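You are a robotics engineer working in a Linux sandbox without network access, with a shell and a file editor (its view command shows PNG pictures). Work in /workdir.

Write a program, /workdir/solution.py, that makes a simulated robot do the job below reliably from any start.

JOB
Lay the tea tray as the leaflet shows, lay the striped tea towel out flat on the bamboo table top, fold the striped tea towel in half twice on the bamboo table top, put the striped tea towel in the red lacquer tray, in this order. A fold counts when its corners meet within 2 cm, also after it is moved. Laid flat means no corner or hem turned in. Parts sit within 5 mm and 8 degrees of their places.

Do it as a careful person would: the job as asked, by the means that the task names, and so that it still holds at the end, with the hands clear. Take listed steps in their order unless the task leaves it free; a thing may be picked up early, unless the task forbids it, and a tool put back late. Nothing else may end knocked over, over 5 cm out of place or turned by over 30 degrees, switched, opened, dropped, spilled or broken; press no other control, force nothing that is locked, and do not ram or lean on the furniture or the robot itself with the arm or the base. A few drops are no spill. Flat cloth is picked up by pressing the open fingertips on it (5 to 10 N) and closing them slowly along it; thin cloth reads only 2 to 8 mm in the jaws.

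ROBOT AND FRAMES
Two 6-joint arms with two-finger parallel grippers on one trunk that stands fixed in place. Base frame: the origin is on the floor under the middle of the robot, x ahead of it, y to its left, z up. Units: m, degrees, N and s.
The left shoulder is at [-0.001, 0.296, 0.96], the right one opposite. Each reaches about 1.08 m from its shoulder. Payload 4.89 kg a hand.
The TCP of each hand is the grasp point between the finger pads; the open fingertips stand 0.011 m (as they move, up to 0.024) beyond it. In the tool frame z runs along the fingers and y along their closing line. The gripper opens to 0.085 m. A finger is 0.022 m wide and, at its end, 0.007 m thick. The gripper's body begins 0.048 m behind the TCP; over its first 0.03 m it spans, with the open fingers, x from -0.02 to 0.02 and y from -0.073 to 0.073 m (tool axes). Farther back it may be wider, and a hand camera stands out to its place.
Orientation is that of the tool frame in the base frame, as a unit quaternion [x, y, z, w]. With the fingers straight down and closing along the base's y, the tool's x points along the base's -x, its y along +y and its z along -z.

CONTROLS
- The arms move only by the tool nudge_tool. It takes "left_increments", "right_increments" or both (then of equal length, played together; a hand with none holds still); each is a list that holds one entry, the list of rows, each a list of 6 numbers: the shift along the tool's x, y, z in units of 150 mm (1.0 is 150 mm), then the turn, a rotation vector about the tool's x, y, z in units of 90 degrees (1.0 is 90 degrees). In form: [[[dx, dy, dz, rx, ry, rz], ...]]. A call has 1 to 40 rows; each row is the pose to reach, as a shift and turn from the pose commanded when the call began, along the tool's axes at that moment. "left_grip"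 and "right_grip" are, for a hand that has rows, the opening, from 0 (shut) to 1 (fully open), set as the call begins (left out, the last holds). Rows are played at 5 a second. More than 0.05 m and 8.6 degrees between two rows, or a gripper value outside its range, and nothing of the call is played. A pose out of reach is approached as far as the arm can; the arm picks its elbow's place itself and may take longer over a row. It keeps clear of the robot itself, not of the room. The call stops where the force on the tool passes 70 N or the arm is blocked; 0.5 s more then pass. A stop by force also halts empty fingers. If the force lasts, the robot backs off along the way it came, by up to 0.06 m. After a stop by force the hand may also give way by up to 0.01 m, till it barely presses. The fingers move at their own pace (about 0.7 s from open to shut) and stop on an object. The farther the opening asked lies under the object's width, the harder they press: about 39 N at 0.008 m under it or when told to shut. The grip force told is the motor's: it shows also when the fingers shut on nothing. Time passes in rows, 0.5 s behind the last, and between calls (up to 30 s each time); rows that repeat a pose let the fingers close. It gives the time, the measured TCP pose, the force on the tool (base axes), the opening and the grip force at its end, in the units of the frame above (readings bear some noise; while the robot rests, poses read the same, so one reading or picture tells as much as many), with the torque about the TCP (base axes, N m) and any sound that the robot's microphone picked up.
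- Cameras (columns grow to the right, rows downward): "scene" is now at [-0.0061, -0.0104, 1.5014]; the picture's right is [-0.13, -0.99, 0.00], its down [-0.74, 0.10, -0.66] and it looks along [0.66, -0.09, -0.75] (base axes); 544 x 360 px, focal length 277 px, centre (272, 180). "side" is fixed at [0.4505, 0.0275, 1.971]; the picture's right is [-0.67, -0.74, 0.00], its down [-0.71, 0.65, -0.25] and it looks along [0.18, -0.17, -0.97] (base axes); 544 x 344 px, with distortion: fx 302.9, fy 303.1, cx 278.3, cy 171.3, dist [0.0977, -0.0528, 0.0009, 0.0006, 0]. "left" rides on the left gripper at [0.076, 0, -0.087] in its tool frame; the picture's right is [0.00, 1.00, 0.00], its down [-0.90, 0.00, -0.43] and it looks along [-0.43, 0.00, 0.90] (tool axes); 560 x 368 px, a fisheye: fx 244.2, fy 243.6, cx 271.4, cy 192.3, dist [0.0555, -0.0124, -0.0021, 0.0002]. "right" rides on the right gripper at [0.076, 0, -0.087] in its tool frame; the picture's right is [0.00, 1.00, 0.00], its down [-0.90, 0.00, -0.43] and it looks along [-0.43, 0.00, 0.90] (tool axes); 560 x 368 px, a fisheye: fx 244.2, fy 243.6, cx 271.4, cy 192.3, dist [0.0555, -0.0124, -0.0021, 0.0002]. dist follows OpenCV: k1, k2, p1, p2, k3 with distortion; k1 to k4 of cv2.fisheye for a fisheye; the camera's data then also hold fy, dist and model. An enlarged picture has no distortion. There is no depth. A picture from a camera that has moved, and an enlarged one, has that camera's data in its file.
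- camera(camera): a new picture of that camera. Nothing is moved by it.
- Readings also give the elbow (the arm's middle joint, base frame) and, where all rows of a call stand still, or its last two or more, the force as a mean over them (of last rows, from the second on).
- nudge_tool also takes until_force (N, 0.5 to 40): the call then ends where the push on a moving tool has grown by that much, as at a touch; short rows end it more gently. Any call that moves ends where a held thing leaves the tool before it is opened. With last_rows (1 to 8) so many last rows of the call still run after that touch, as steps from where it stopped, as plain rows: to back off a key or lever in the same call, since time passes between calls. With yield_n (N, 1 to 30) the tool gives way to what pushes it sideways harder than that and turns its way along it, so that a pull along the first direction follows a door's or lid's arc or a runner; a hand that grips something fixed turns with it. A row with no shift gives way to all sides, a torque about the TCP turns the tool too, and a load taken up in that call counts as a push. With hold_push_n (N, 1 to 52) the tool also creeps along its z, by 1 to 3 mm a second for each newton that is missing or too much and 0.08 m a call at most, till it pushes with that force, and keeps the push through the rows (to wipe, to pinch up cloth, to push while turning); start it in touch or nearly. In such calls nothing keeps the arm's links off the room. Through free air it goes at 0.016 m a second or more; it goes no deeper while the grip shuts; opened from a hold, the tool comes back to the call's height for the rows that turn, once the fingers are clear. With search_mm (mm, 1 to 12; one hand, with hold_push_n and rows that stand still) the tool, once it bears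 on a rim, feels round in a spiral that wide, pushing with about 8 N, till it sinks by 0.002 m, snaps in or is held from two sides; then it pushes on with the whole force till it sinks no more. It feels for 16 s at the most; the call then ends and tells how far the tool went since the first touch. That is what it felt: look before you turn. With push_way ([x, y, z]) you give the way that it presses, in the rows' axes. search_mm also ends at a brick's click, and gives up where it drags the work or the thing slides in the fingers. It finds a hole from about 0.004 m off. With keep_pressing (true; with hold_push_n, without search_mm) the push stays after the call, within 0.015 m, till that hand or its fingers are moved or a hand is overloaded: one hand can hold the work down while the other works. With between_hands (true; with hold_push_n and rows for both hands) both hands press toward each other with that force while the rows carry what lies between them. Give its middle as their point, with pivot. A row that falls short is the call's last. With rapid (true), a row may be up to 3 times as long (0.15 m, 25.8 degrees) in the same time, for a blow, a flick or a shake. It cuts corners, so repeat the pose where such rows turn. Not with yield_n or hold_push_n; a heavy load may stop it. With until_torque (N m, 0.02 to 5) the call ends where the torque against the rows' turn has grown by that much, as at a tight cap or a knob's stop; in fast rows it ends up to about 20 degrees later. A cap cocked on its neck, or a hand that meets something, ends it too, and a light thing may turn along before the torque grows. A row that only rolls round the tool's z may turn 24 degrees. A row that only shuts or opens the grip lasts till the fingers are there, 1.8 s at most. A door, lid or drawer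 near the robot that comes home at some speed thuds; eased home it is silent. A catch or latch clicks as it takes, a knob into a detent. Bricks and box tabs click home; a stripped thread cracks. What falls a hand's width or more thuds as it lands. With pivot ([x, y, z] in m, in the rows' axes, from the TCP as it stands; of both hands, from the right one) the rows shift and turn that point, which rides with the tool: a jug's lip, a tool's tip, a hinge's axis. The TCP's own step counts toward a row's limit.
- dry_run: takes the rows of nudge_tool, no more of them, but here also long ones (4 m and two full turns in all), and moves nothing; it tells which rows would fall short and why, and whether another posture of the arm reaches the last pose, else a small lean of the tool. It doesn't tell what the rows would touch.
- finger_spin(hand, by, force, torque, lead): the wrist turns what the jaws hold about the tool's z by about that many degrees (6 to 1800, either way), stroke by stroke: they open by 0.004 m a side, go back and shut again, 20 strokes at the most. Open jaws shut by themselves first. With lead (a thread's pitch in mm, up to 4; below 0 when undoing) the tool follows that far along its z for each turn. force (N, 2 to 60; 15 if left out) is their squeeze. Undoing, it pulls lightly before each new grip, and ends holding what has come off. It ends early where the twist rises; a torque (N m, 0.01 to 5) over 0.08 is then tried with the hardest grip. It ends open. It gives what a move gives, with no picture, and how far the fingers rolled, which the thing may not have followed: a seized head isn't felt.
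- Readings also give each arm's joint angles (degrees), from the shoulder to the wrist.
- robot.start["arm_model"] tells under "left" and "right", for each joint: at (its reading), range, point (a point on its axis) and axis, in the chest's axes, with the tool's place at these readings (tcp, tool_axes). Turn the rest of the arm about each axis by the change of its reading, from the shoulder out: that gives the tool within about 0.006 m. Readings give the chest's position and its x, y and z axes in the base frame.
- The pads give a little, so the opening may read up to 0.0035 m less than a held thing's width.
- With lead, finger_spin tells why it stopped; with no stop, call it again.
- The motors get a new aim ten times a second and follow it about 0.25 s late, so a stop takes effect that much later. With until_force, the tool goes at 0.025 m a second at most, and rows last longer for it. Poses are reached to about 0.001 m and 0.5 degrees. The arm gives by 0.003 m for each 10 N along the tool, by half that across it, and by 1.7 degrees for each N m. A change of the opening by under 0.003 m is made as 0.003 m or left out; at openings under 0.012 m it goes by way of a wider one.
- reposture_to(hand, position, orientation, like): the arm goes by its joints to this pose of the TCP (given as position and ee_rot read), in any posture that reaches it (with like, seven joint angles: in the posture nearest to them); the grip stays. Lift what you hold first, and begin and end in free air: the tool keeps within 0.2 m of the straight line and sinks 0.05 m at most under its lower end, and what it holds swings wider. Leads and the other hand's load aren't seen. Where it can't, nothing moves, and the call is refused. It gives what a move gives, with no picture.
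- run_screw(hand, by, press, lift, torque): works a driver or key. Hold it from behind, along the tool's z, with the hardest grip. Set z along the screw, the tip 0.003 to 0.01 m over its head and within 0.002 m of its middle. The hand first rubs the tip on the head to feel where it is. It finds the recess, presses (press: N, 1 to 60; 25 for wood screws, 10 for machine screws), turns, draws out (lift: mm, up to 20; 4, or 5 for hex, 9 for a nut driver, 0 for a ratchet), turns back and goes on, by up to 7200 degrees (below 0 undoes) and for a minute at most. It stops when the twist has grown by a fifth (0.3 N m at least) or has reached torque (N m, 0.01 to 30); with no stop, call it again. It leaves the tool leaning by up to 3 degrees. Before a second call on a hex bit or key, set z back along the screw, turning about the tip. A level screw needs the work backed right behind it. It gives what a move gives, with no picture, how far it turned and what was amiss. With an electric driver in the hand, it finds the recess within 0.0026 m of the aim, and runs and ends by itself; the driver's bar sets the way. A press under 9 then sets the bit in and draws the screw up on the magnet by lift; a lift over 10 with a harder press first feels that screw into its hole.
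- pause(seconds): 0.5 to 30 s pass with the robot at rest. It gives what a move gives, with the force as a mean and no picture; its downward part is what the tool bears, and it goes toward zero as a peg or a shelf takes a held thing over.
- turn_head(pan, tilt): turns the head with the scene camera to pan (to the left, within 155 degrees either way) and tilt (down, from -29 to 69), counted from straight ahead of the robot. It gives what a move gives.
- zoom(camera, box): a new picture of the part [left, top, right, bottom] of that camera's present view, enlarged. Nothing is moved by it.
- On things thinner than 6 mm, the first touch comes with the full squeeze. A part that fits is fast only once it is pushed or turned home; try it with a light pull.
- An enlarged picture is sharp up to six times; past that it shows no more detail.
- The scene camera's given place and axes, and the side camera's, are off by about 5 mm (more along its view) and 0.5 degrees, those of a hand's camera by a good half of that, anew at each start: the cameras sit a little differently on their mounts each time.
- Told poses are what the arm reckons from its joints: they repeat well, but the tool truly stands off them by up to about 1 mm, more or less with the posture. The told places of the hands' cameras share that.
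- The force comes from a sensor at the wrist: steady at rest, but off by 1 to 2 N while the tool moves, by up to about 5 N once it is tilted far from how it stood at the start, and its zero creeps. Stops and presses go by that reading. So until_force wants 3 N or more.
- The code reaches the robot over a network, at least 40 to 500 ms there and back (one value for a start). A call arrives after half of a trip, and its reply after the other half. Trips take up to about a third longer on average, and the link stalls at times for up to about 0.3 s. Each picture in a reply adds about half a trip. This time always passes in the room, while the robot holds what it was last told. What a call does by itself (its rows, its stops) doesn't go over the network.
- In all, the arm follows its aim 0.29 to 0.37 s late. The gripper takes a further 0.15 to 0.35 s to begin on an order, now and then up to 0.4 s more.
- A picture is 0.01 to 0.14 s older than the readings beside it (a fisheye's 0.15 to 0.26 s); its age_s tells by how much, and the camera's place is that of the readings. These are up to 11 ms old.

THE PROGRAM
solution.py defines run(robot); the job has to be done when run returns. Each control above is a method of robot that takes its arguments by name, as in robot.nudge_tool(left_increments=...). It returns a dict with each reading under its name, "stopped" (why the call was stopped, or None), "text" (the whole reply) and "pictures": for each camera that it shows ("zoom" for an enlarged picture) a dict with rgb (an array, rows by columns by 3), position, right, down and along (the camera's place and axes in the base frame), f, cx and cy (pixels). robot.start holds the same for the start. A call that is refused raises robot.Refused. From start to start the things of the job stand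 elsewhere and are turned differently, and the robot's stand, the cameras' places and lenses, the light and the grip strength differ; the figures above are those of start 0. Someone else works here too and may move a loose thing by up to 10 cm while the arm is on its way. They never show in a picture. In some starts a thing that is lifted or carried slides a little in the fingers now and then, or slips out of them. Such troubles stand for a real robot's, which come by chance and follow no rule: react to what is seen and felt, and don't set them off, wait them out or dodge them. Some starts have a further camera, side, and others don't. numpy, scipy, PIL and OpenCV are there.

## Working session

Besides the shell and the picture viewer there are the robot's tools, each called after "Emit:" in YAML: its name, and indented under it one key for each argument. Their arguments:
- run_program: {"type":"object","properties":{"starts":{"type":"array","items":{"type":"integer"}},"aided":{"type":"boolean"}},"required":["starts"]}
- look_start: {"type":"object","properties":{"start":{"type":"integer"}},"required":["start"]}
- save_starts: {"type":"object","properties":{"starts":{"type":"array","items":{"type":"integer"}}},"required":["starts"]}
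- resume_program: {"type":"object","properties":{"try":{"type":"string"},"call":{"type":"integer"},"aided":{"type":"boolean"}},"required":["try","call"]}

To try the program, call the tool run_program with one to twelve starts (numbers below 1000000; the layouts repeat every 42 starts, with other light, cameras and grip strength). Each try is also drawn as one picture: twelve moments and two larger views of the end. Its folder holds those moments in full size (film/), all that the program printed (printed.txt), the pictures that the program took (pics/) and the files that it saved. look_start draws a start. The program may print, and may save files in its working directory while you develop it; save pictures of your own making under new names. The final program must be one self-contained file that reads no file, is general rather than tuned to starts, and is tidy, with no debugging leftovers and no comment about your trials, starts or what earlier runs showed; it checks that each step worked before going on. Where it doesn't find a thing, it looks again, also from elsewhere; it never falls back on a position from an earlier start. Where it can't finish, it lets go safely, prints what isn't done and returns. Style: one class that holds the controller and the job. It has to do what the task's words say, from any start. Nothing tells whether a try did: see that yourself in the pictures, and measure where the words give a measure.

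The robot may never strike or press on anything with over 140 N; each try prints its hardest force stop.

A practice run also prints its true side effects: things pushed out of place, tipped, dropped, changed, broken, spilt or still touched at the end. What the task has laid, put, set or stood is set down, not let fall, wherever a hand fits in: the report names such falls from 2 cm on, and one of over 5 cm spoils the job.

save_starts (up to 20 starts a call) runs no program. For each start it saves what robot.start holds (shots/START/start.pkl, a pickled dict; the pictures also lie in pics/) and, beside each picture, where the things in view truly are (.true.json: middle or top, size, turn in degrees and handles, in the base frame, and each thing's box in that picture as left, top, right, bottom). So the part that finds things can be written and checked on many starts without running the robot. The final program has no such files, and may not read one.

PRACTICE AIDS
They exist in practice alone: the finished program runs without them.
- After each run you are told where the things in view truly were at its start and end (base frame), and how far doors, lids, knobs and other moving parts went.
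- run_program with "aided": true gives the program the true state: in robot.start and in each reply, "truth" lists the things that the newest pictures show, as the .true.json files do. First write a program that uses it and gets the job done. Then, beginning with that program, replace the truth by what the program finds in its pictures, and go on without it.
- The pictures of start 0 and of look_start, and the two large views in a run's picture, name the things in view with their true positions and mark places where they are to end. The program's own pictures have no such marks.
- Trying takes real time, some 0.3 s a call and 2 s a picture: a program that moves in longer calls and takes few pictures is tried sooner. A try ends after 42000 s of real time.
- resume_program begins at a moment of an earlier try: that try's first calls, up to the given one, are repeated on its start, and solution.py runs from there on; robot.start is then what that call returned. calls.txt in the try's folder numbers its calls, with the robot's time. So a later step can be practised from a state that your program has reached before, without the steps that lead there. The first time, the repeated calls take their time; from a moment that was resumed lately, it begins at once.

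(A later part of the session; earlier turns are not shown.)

```bash
cd /workdir && wc -l src/*.py dev/*.py && python3 dev/sum.py 025
```

```text
    56 src/00_head.py
   130 src/10_geom.py
   143 src/20_vision.py
   200 src/25_teavision.py
   156 src/30_clothvision.py
   166 src/40_ctrl.py
   296 src/50_tea.py
   393 src/60_cloth.py
     4 src/90_run.py
    30 dev/arm.py
    71 dev/base.py
     6 dev/blob.py
    20 dev/cl0.py
    11 dev/cor.py
    80 dev/debug.py
    22 dev/e1.py
    21 dev/e10.py
    38 dev/e11.py
    22 dev/e12.py
    19 dev/e13.py
    47 dev/e14.py
    36 dev/e15.py
    51 dev/e16.py
    17 dev/e2.py
    20 dev/e3.py
     6 dev/e4.py
    39 dev/e5.py
    30 dev/e6.py
    16 dev/e7.py
    22 dev/e8.py
     6 dev/e9.py
     4 dev/ed.py
    49 dev/fake.py
    29 dev/hooks.py
     6 dev/lk.py
     8 dev/lk2.py
    16 dev/montage.py
   296 dev/old_cloth_012.py
   285 dev/old_cloth_013.py
    17 dev/sum.py
    11 dev/sv.py
    10 dev/sv2.py
    18 dev/t1.py
    14 dev/t10.py
     8 dev/t11.py
     9 dev/t12.py
    12 dev/t13.py
    14 dev/t14.py
     9 dev/t15.py
    12 dev/t16.py
    24 dev/t17.py
    12 dev/t18.py
    10 dev/t19.py
     7 dev/t2.py
    21 dev/t20.py
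    16 dev/t21.py
    25 dev/t22.py
    19 dev/t23.py
     9 dev/t24.py
    23 dev/t25.py
     8 dev/t26.py
    20 dev/t27.py
     8 dev/t28.py
    17 dev/t29.py
     7 dev/t3.py
     7 dev/t30.py
    13 dev/t31.py
    20 dev/t4.py
     9 dev/t5.py
    21 dev/t6.py
     9 dev/t7.py
    18 dev/t8.py
    31 dev/t9.py
    47 dev/util.py
  3402 total
== 025_start0 [255|669s|3083
   117  open 0.23  False ([108, 212, 145, 188], 0.0149, [7, 8, 15, 10]) area 0.223
   132  short p4.7/2.5 (short!) (short!) t365 (short!) (short!) DOUBLED open 0.4  False ([291, 36, 238, 448], 0.0193, [6, 14, 2, 23]) area 0.392
   147  short p1.4/2.5 (short!) (short!) t239 DOUBLED open 0.83  False ([291, 304, 291, 307], 0.0215, [2, 1, 1, 29]) area 0.838
   162  p1.4/6.1 short (short!) (short!) t229 DRAWN open 0.96  False ([335, 286, 362, 297], 0.0099, [3, 1, 9, 11]) area 0.962
   184  p4.0/2.5 edge (short!) t261 FLAT open 0.99  True ([349, 292, 360, 298], 0.0041, [2, 0, 4, 5]) area 0.997
   201  p3.6/2.5 (short!) (short!) (short!) open 0.51 FOLD1 2 5  True ([356, 148, 357, 147], 0.0106, [11, 1, 2, 6]) area 0.999
   223  (stop!) (short!) (short!) p8.6/4.7 (short!) (short!) open 0.26 FOLD2 22[18 13 10]  True ([184, 160, 178, 146], 0.0083, [3, 2, 10, 3]) area 1.054
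   234  open 0.27 FOLD2 22[13 18 10]  True ([160, 185, 144, 180], 0.0076, [3, 11, 2, 2]) area 1.063
   248  p1.4 open 0.27 FOLD2 25[13 22 18]  True ([154, 190, 140, 175], 0.0078, [11, 9, 5, 2]) area 1.019
   END  [255|669s|3083] END
== 025_start1 [403|937s|4968
   101  open 0.24  False ([94, 234, 181, 156], 0.0259, [3, 1, 15, 1]) area 0.238
   116  short p6.5/3.6 (short!) t334 DOUBLED open 0.46  False ([264, 63, 282, 458], 0.0202, [24, 1, 1, 57]) area 0.463
   131  short p3.6/3.6 (short!) t359 DOUBLED open 0.39  False ([274, 63, 249, 446], 0.0213, [54, 5, 8, 6]) area 0.395
   146  short p3.6/3.6 (short!) t386 DOUBLED open 0.43  False ([311, 7, 285, 480], 0.0216, [22, 7, 1, 23]) area 0.421
   161  p2.4/1.9 short t242 DRAWN open 0.95  False ([357, 279, 336, 294], 0.0125, [3, 3, 3, 10]) area 0.948
   183  p3.6/2.4 edge t259 FLAT open 1.0  True ([355, 292, 354, 296], 0.0087, [3, 2, 1, 13]) area 0.992
   192  STROKE open 1.0  True ([355, 292, 354, 296], 0.004, [3, 2, 1, 6]) area 0.994
   209  p2.9/2.4 (short!) (short!) open 0.52 FOLD1 9 19  True ([357, 148, 363, 149], 0.011, [9, 3, 3, 15]) area 1.017
   215  (stop!) (short!) (short!) (gap!) p39.6/39.6 ! a hand was stopped on its way (stopped in ro (short!) open 0.52  False ([357, 147, 364, 149], 0.0117, [8, 2, 3, 16]) area 0.508
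   232  short p3.6/1.2 (short!) (short!) ! the towel has left the fingers. open 0.25  False ([147, 210, 122, 221], 0.0261, [22, 11, 5, 3]) area 0.247
   247  p4.8/3.6 (short!) t214 DOUBLED open 0.46  False None area 0.466
   262  p4.1/1.9 short (short!) t231 DRAWN open 0.78  False ([300, 255, 357, 244], 0.012, [2, 1, 10, 3]) area 0.776
   277  p3.6/3.6 (short!) t396 DOUBLED open 0.5  False ([185, 162, 262, 426], 0.0254, [1, 2, 2, 1]) area 0.496
   292  p3.6/2.4 short (short!) t208 DRAWN open 0.84  False ([361, 234, 325, 281], 0.0253, [6, 3, 2, 3]) area 0.844
   314  p2.9/3.6 edge (short!) t247 FLAT open 0.93  False ([352, 276, 353, 281], 0.0077, [2, 9, 3, 2]) area 0.937
   329  p2.4/6.7 edge (short!) (short!) t238 DRAWN open 0.86  False ([328, 284, 327, 275], 0.018, [1, 1, 1, 3]) area 0.878
   351  p2.9/5.5 edge (short!) t247 FLAT open 0.89  False ([331, 283, 325, 278], 0.0153, [1, 2, 1, 2]) area 0.885
   366  p2.4/5.5 edge t261 DRAWN open 0.88  False ([333, 293, 295, 295], 0.0068, [3, 3, 1, 2]) area 0.880
   388  p2.9/2.4 edge (short!) t260 FLAT open 0.92  False ([328, 295, 324, 295], 0.0032, [2, 0, 2, 2]) area 0.918
   403  p2.4/3.6 edge (short!) t262 DRAWN open 0.84  False ([301, 290, 303, 294], 0.0081, [3, 1, 5, 3]) area 0.844
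   END  KeyError: 'time'
== 025_start3 [383|942s|4846
   103  open 0.26  False ([110, 220, 206, 154], 0.0182, [1, 8, 17, 6]) area 0.249
   118  short p2.4/2.4 (short!) (short!) t417 DOUBLED open 0.52  False ([249, 125, 246, 438], 0.0152, [3, 2, 7, 3]) area 0.522
   133  short p3.2/2.7 (short!) t328 DOUBLED open 0.66  False ([274, 371, 141, 363], 0.0192, [1, 5, 25, 1]) area 0.677
   148  p2.4/1.6 short (short!) t232 DRAWN open 0.87  False ([348, 252, 359, 265], 0.0224, [4, 3, 20, 6]) area 0.867
   170  p2.7/2.4 edge (short!) t252 FLAT open 1.0  True ([354, 292, 357, 297], 0.0039, [1, 2, 3, 2]) area 1.001
   187  p2.0/2.4 (short!) open 0.51 FOLD1 3 28  True ([358, 147, 359, 149], 0.004, [3, 1, 3, 5]) area 1.020
   209  (short!) (short!) (gap!) (short!) p4.0/3.2 (short!) open 0.27 FOLD2 37[27 26  5]  False ([177, 167, 193, 146], 0.0145, [12, 2, 20, 2]) area 1.090
< truncated lines 163-189 >
...open 0.72  False ([363, 206, 320, 243], 0.0259, [10, 17, 11, 4]) area 0.721
   298  p3.5/3.2 (short!) t393 DOUBLED open 0.52  False ([237, 222, 171, 427], 0.0363, [3, 1, 6, 33]) area 0.526
   313  p5.6/9.5 short t184 DRAWN open 0.7  False ([323, 217, 361, 212], 0.023, [1, 11, 7, 19]) area 0.700
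   328  p2.4/9.5 t395 DOUBLED open 0.5  False ([217, 158, 231, 408], 0.0232, [6, 1, 3, 1]) area 0.511
   343  p2.8/3.8 short t195 DRAWN open 0.76  False ([363, 232, 324, 228], 0.0174, [16, 4, 8, 6]) area 0.751
   358  p3.5/3.2 (short!) t375 DOUBLED open 0.49  False ([274, 225, 115, 403], 0.0181, [19, 13, 1, 1]) area 0.502
   373  p10.1/6.3 short (short!) (short!) t230 DRAWN open 0.88  False ([355, 285, 308, 295], 0.0276, [12, 6, 17, 11]) area 0.889
   END  KeyError: 'time'
== 025_start5 [225|500s|2187
   116  open 0.24  False ([68, 167, 231, 208], 0.0209, [1, 1, 10, 36]) area 0.225
   131  short p4.0/2.8 (short!) (short!) t326 DOUBLED open 0.56  False ([316, 353, 204, 230], 0.0188, [27, 18, 11, 4]) area 0.551
   146  p2.8/2.8 short (short!) t214 (short!) DRAWN open 0.84  False ([301, 246, 361, 298], 0.0381, [5, 1, 40, 17]) area 0.836
   168  p3.6/2.4 edge (short!) (short!) t259 FLAT open 0.99  True ([355, 290, 355, 296], 0.0039, [2, 1, 2, 4]) area 0.994
   185  p4.0/3.6 (short!) (short!) (short!) (short!) (short!) (short!) (short!) (short!) open 0.5 FOLD1 115 155  False None area 0.972
   190  ! the fold came out uneven. open 0.5  False ([356, 141, 355, 149], 0.0091, [4, 5, 3, 3]) area 0.497
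   205  short p4.0/2.4 (short!) (short!) t341 DOUBLED open 0.56  False ([283, 346, 114, 333], 0.036, [4, 10, 58, 4]) area 0.562
   221  p7.2/3.6 short (stop!) (short!) (short!) ! the towel has left the fingers. open 0.23  False ([273, 130, 143, 150], 0.0274, [20, 34, 3, 10]) area 0.230
   END  p41.6/42.4 ! spreading and folding the towel into the red (short!) [225|500s|2187] END
== 025_start6 [24|53s|137
   END  ! laying the tea tray; spreading and folding t [24|53s|137] END
== 025_start7 [416|970s|4883
   116  open 0.27  False ([83, 253, 194, 189], 0.0229, [12, 9, 32, 3]) area 0.268
   131  short p2.4/2.4 (short!) t233 DOUBLED open 0.7  False ([290, 317, 198, 301], 0.0319, [1, 24, 35, 11]) area 0.699
   146  short p3.2/3.6 (short!) t418 DOUBLED open 0.5  False ([261, 82, 273, 455], 0.0148, [3, 1, 4, 5]) area 0.490
   161  short p2.8/3.2 t426 DOUBLED open 0.5  False ([238, 104, 259, 444], 0.024, [1, 3, 1, 2]) area 0.487
   176  short p4.1/3.2 t428 DOUBLED open 0.49  False ([235, 99, 266, 443], 0.0223, [2, 2, 1, 2]) area 0.482
   191  short p3.6/3.2 (short!) t427 DOUBLED open 0.48  False ([253, 95, 252, 448], 0.0121, [1, 1, 1, 10]) area 0.472
   206  short p3.6/2.8 t416 DOUBLED open 0.45  False ([261, 66, 254, 420], 0.0289, [4, 1, 18, 2]) area 0.436
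   221  short p3.2/4.1 (short!) t416 DOUBLED open 0.45  False ([265, 76, 234, 424], 0.0266, [3, 6, 0, 1]) area 0.434
   236  short p3.2/3.2 t410 DOUBLED open 0.46  False None area 0.451
   251  short p3.2/3.2 (short!) t425 DOUBLED open 0.46  False ([258, 61, 261, 419], 0.0255, [5, 1, 22, 4]) area 0.438
   266  short p4.1/3.6 t411 DOUBLED open 0.46  False None area 0.448
   281  short p3.2/3.2 t415 DOUBLED open 0.46  False ([76, 256, 295, 442], 0.0314, [9, 0, 41, 11]) area 0.441
   296  short p3.2/3.2 t410 DOUBLED open 0.45  False ([212, 102, 288, 440], 0.0247, [1, 1, 29, 10]) area 0.436
   311  short (stop!) p2.8/3.2 t411 DOUBLED open 0.45  False ([253, 90, 225, 421], 0.0292, [3, 2, 0, 1]) area 0.431
   326  short p2.8/2.0 t267 DOUBLED open 0.75  False ([245, 347, 235, 318], 0.0342, [0, 8, 11, 0]) area 0.760
   341  p8.8/4.1 short (short!) (short!) (gap!) t171 DRAWN open 0.76  False ([354, 218, 349, 241], 0.0066, [6, 4, 1, 7]) area 0.769
   356  p2.0/2.8 (short!) (short!) t374 DOUBLED open 0.47  False ([198, 188, 203, 417], 0.0241, [26, 3, 1, 0]) area 0.477
   371  short p3.6/5.2 (short!) (short!) t262 DOUBLED open 0.33  False ([191, 380, 165, 198], 0.0282, [3, 51, 5, 1]) area 0.328
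   386  short p6.9/6.9 (short!) t288 DOUBLED open 0.36  False ([141, 343, 224, 185], 0.0365, [2, 4, 1, 0]) area 0.365
   401  short p4.1/11.6 (short!) (short!) t160 (short!) (short!) (short!) DOUBLED open 0.55  False ([308, 212, 251, 211], 0.0265, [8, 34, 1, 3]) area 0.546
   416  p5.2/2.4 short (short!) (short!) t262 DRAWN open 0.51  False ([274, 348, 296, 559], 0.0286, [221, 3, 33, 8]) area 0.509
   END  KeyError: 'time'
== 025_start8 [243|530s|2376
   113  open 0.22  False ([185, 184, 175, 102], 0.0165, [4, 9, 12, 2]) area 0.225
   128  short p2.7/3.6 (short!) t375 (short!) (short!) DOUBLED open 0.52  False ([289, 169, 192, 439], 0.0077, [3, 9, 2, 7]) area 0.518
   143  p2.4/2.4 short t233 DRAWN open 0.89  False ([301, 260, 371, 300], 0.0347, [4, 1, 8, 11]) area 0.893
   165  p2.7/2.4 edge (short!) t263 FLAT open 1.0  True ([355, 293, 359, 295], 0.0026, [1, 3, 2, 3]) area 1.001
   182  p2.4/2.4 (short!) (short!) (short!) open 0.51 FOLD1 5 8  True ([358, 148, 359, 149], 0.0022, [1, 1, 3, 3]) area 1.021
   204  (short!) (short!) (gap!) (short!) (short!) p5.2/4.0 (short!) (short!) open 0.27 FOLD2 33[20 26 16]  True ([180, 153, 188, 148], 0.0073, [2, 0, 10, 1]) area 1.059
   215  open 0.27 FOLD2 34[27 19 17]  True ([155, 189, 148, 181], 0.0087, [2, 13, 2, 3]) area 1.074
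   234  pR1.6 open 0.26 FOLD2 45[37 36 12]  False ([161, 171, 148, 207], 0.0222, [3, 30, 7, 25]) area 1.040
   END  ! the towel came to lie untidily in the tray. ! spreading and folding the towel into the red [243|530s|2376] END
== 025_start9 [394|936s|5014
   101  open 0.23  False ([110, 228, 171, 157], 0.0204, [4, 4, 12, 1]) area 0.233
   116  short p4.3/3.2 (short!) (short!) t366 DOUBLED open 0.41  False ([278, 123, 209, 471], 0.0108, [8, 2, 1, 39]) area 0.414
   131  p7.6/4.0 short (short!) t222 DRAWN open 0.49  False ([250, 106, 275, 498], 0.0188, [58, 2, 1, 17]) area 0.478
   146  p3.6/2.9 (short!) t407 DOUBLED open 0.48  False ([274, 69, 264, 455], 0.017, [3, 4, 2, 12]) area 0.474
   161  short p3.6/3.6 t418 DOUBLED open 0.43  False ([276, 62, 242, 437], 0.0247, [21, 2, 6, 6]) area 0.426
   176  p2.4/3.2 short t214 DRAWN open 0.81  False ([367, 226, 289, 298], 0.0463, [11, 21, 7, 3]) area 0.807
   198  p2.9/2.9 edge (short!) t263 FLAT open 0.99  True ([358, 292, 352, 294], 0.003, [3, 2, 1, 2]) area 0.992
   215  p3.2/2.9 (short!) (short!) open 0.51 FOLD1 14 22  False ([357, 149, 370, 147], 0.0138, [4, 2, 2, 17]) area 1.022
   220  ! the fold came out uneven. open 0.51  False ([358, 148, 366, 147], 0.0121, [2, 1, 1, 14]) area 0.509
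   237  short (short!) p5.6/1.2 (short!) ! the towel has left the fingers. open 0.23  False ([166, 162, 179, 146], 0.0176, [20, 30, 2, 11]) area 0.234
   252  p6.0/6.7 (short!) t220 DOUBLED open 0.31  False ([213, 278, 194, 152], 0.0242, [41, 2, 11, 1]) area 0.308
   267  p2.4/4.0 short (short!) t206 (short!) DRAWN open 0.83  False ([357, 248, 328, 264], 0.0152, [5, 8, 1, 4]) area 0.835
   289  p4.0/2.4 edge (short!) (short!) t231 FLAT open 0.93  False ([355, 297, 352, 265], 0.0067, [6, 8, 2, 4]) area 0.942
   304  p9.6/2.4 edge (short!) t252 DRAWN open 0.88  False ([333, 291, 319, 296], 0.0098, [3, 0, 1, 3]) area 0.916
   326  p2.4/2.4 edge (short!) (short!) t263 FLAT open 1.0  True ([357, 292, 352, 298], 0.0037, [4, 1, 0, 3]) area 0.999
   343  p2.4/2.4 (short!) (short!) (short!) open 0.51 FOLD1 8 18  True ([356, 146, 359, 151], 0.0039, [2, 3, 3, 6]) area 1.014
   349  (stop!) (short!) (short!) (gap!) p40.4/38.4 ! a hand was stopped on its way (stopped in ro (short!) open 0.51  False ([356, 147, 358, 150], 0.0038, [0, 2, 3, 6]) area 0.508
   364  short p2.9/4.0 t335 DOUBLED open 0.67  False ([143, 333, 288, 351], 0.0193, [9, 18, 4, 17]) area 0.679
   379  short p3.2/2.9 (short!) t394 DOUBLED open 0.49  False ([241, 105, 258, 442], 0.0197, [3, 1, 1, 2]) area 0.490
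   394  p3.6/3.6 short t218 DRAWN open 0.94  False ([357, 273, 338, 297], 0.01, [8, 12, 3, 3]) area 0.945
   END  KeyError: 'time'
== 025_start13 [439|982s|5036
   113  (stop!) (short!) open 0.22  False ([111, 216, 162, 160], 0.021, [3, 11, 18, 11]) area 0.221
   128  short p6.8/2.9 t344 DOUBLED open 0.34  False ([297, 3, 247, 455], 0.0309, [35, 9, 8, 11]) area 0.335
   143  p4.0/3.3 short t212 DRAWN open 0.66  False ([363, 248, 260, 218], 0.0339, [23, 4, 6, 2]) area 0.668
   158  p2.4/2.9 (short!) t427 DOUBLED open 0.5  False ([250, 124, 242, 454], 0.0284, [16, 5, 5, 8]) area 0.502
   173  p3.3/10.3 short t240 DRAWN open 0.9  False ([363, 253, 325, 295], 0.0377, [8, 4, 1, 8]) area 0.899
   195  p2.9/2.9 edge (short!) t261 FLAT open 0.99  True ([357, 295, 358, 295], 0.0068, [2, 2, 2, 9]) area 1.007
   204  STROKE open 0.99  True ([357, 295, 357, 296], 0.0029, [2, 2, 1, 3]) area 1.006
   221  p3.3/2.9 (short!) (short!) open 0.51 FOLD1 14 30  False ([356, 149, 370, 148], 0.0147, [8, 1, 3, 17]) area 1.021
   226  ! the fold came out uneven. open 0.51  False ([356, 149, 370, 148], 0.0137, [8, 1, 4, 17]) area 0.510
   241  short p2.9/2.4 (short!) t333 DOUBLED open 0.62  False ([240, 429, 288, 250], 0.0492, [10, 104, 10, 2]) area 0.629
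   256  p3.3/4.0 short t216 DRAWN open 0.94  False ([362, 271, 336, 299], 0.0219, [7, 3, 4, 8]) area 0.947
   278  p2.4/3.5 edge t262 FLAT open 1.0  True ([359, 296, 354, 298], 0.0048, [5, 0, 2, 4]) area 1.009
   295  p5.9/2.9 (short!) open 0.51 FOLD1 13 28  False ([355, 150, 370, 146], 0.0152, [7, 1, 3, 20]) area 1.025
   300  ! the fold came out uneven. open 0.51  False ([355, 148, 370, 148], 0.0148, [8, 1, 2, 19]) area 0.511
   315  short p4.0/3.3 (short!) t342 DOUBLED open 0.36  False ([93, 305, 147, 398], 0.0226, [17, 4, 1, 22]) area 0.359
   330  short p4.0/4.0 (short!) t334 DOUBLED open 0.3  False ([85, 304, 116, 388], 0.0231, [9, 2, 7, 3]) area 0.301
   345  short p4.0/10.8 t338 DOUBLED open 0.31  False ([96, 304, 106, 381], 0.0226, [8, 0, 4, 3]) area 0.301
   360  short p4.0/3.5 (short!) t336 DOUBLED open 0.31  False ([100, 305, 100, 380], 0.0179, [5, 6, 3, 3]) area 0.307
   375  short p4.0/5.3 t338 DOUBLED open 0.31  False ([100, 298, 102, 375], 0.0169, [5, 11, 5, 4]) area 0.304
   390  short p4.0/5.3 t336 DOUBLED open 0.31  False ([115, 298, 91, 381], 0.0186, [10, 5, 3, 2]) area 0.309
   405  short p10.3/4.4 (short!) t338 DOUBLED open 0.33  False ([131, 287, 96, 397], 0.0221, [9, 1, 7, 6]) area 0.318
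   420  short p4.8/4.4 (short!) t331 DOUBLED open 0.31  False ([130, 286, 89, 392], 0.0237, [4, 1, 0, 9]) area 0.308
   439  short p5.3/8.4 (short!) ! the towel has left the fingers. open 0.12  False ([110, 121, 106, 135], 0.0138, [4, 15, 5, 4]) area 0.128
   END  KeyError: 'time'
== 025_start17 [363|979s|5063
   101  open 0.23  False ([98, 241, 172, 166], 0.0153, [4, 13, 25, 12]) area 0.240
   117  short p5.2/3.6 (stop!) (short!) (short!) ! the towel has left the fingers. open 0.22  False ([194, 179, 181, 75], 0.0169, [3, 18, 24, 1]) area 0.218
   132  p6.8/7.2 (short!) (short!) t152 DOUBLED open 0.2  False ([136, 243, 162, 152], 0.0375, [3, 46, 6, 17]) area 0.196
   147  short p8.0/5.6 (short!) (short!) t177 DOUBLED open 0.21  False ([72, 178, 143, 238], 0.0357, [6, 4, 18, 12]) area 0.204
   162  short p11.2/6.8 (short!) t158 DOUBLED open 0.43  False ([283, 110, 302, 223], 0.0173, [14, 6, 17, 4]) area 0.435
   177  p3.2/3.2 short (short!) (short!) t219 DRAWN open 0.97  False ([353, 285, 352, 294], 0.0068, [3, 3, 3, 7]) area 0.973
   199  p2.8/2.8 edge (short!) t261 FLAT open 0.99  True ([353, 291, 354, 297], 0.0036, [4, 3, 2, 3]) area 0.991
   216  p5.6/4.8 (short!) (short!) (short!) (short!) (short!) (short!) (short!) (short!) open 0.6 FOLD1 170 178  False None area 1.179
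   221  ! the fold came out uneven. open 0.6  False ([353, 171, 357, 182], 0.0046, [4, 4, 1, 3]) area 0.599
   237  short p5.6/3.6 (stop!) (short!) (short!) ! the towel has left the fingers. open 0.25  False ([202, 165, 212, 94], 0.0135, [1, 8, 10, 18]) area 0.249
   252  p4.4/3.2 (short!) t204 DOUBLED open 0.4  False ([320, 258, 141, 270], 0.0196, [2, 50, 1, 21]) area 0.406
   267  p3.6/3.2 short (short!) t229 DRAWN open 0.86  False ([341, 249, 354, 267], 0.0118, [2, 5, 2, 7]) area 0.857
   289  p2.8/3.2 edge (short!) (short!) t230 FLAT open 0.9  False ([353, 264, 353, 266], 0.0201, [1, 1, 1, 2]) area 0.897
   304  p2.8/5.2 edge (short!) (short!) t228 DRAWN open 0.87  False ([350, 259, 346, 268], 0.0174, [1, 14, 8, 2]) area 0.870
   326  p2.8/6.0 edge (short!) (short!) t234 FLAT open 0.9  False ([351, 265, 356, 268], 0.0202, [2, 4, 1, 3]) area 0.904
   341  p2.4/3.2 edge (short!) (short!) t239 DRAWN open 0.96  False ([354, 289, 343, 298], 0.0206, [4, 24, 3, 3]) area 0.963
   363  p2.8/2.8 edge (short!) (short!) t262 FLAT open 1.0  True ([355, 292, 355, 298], 0.0093, [3, 10, 2, 2]) area 0.998
   END  KeyError: 'time'
== 025_start21 [371|891s|4845
   101  open 0.23  False ([112, 239, 146, 157], 0.02, [1, 3, 17, 3]) area 0.229
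   116  short p2.5/2.8 (short!) t193 DOUBLED open 0.62  False ([239, 274, 269, 248], 0.0328, [4, 9, 5, 7]) area 0.622
   131  p3.1/1.9 short (short!) t213 DRAWN open 0.96  False ([355, 289, 356, 284], 0.0098, [6, 3, 7, 11]) area 0.969
   153  p2.8/2.5 edge (short!) t257 FLAT open 1.0  True ([357, 291, 357, 298], 0.0057, [4, 3, 8, 4]) area 1.002
   162  STROKE open 1.0  True ([355, 295, 361, 297], 0.0095, [2, 2, 13, 3]) area 1.011
   177  p2.8/2.5 edge t262 DRAWN open 0.94  False ([326, 295, 326, 296], 0.0045, [4, 1, 1, 5]) area 0.922
   199  p3.7/2.5 edge (short!) t260 FLAT open 1.0  True ([358, 298, 356, 295], 0.0038, [4, 3, 3, 3]) area 1.010
   216  p1.9/2.5 (short!) (short!) (short!) (short!) open 0.52 FOLD1 5 6  False ([359, 149, 357, 147], 0.0275, [26, 3, 3, 6]) area 0.997
   221  ! the fold came out uneven. open 0.52  False ([359, 148, 359, 149], 0.0043, [0, 2, 3, 5]) area 0.511
   236  short p2.5/2.5 (short!) t348 DOUBLED open 0.37  False ([133, 283, 122, 385], 0.026, [15, 1, 2, 0]) area 0.365
   251  short p4.3/4.3 t333 DOUBLED open 0.32  False ([112, 291, 103, 373], 0.0236, [1, 1, 1, 5]) area 0.315
   266  short p4.0/4.0 (short!) t336 DOUBLED open 0.33  False ([121, 291, 97, 363], 0.0223, [1, 0, 2, 5]) area 0.325
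   281  short p4.3/4.0 t317 DOUBLED open 0.31  False ([109, 295, 99, 361], 0.0181, [5, 2, 4, 3]) area 0.311
   296  short p4.7/3.7 t325 DOUBLED open 0.3  False ([103, 286, 102, 362], 0.0202, [4, 5, 1, 2]) area 0.296
   311  short p3.1/4.0 t328 DOUBLED open 0.31  False ([110, 280, 103, 364], 0.0214, [10, 1, 2, 1]) area 0.301
   326  short p4.3/3.7 t330 DOUBLED open 0.32  False ([113, 289, 97, 364], 0.0228, [6, 3, 2, 5]) area 0.307
   341  short p1.9/4.0 t263 DOUBLED open 0.45  False ([142, 322, 149, 342], 0.0195, [12, 23, 12, 0]) area 0.453
   356  short p2.5/4.0 (short!) t338 DOUBLED open 0.53  False ([84, 402, 286, 329], 0.0234, [3, 37, 25, 1]) area 0.540
   371  p2.8/2.5 short (short!) t202 DRAWN open 0.77  False ([347, 243, 353, 225], 0.013, [2, 0, 5, 7]) area 0.783
   END  KeyError: 'time'
```

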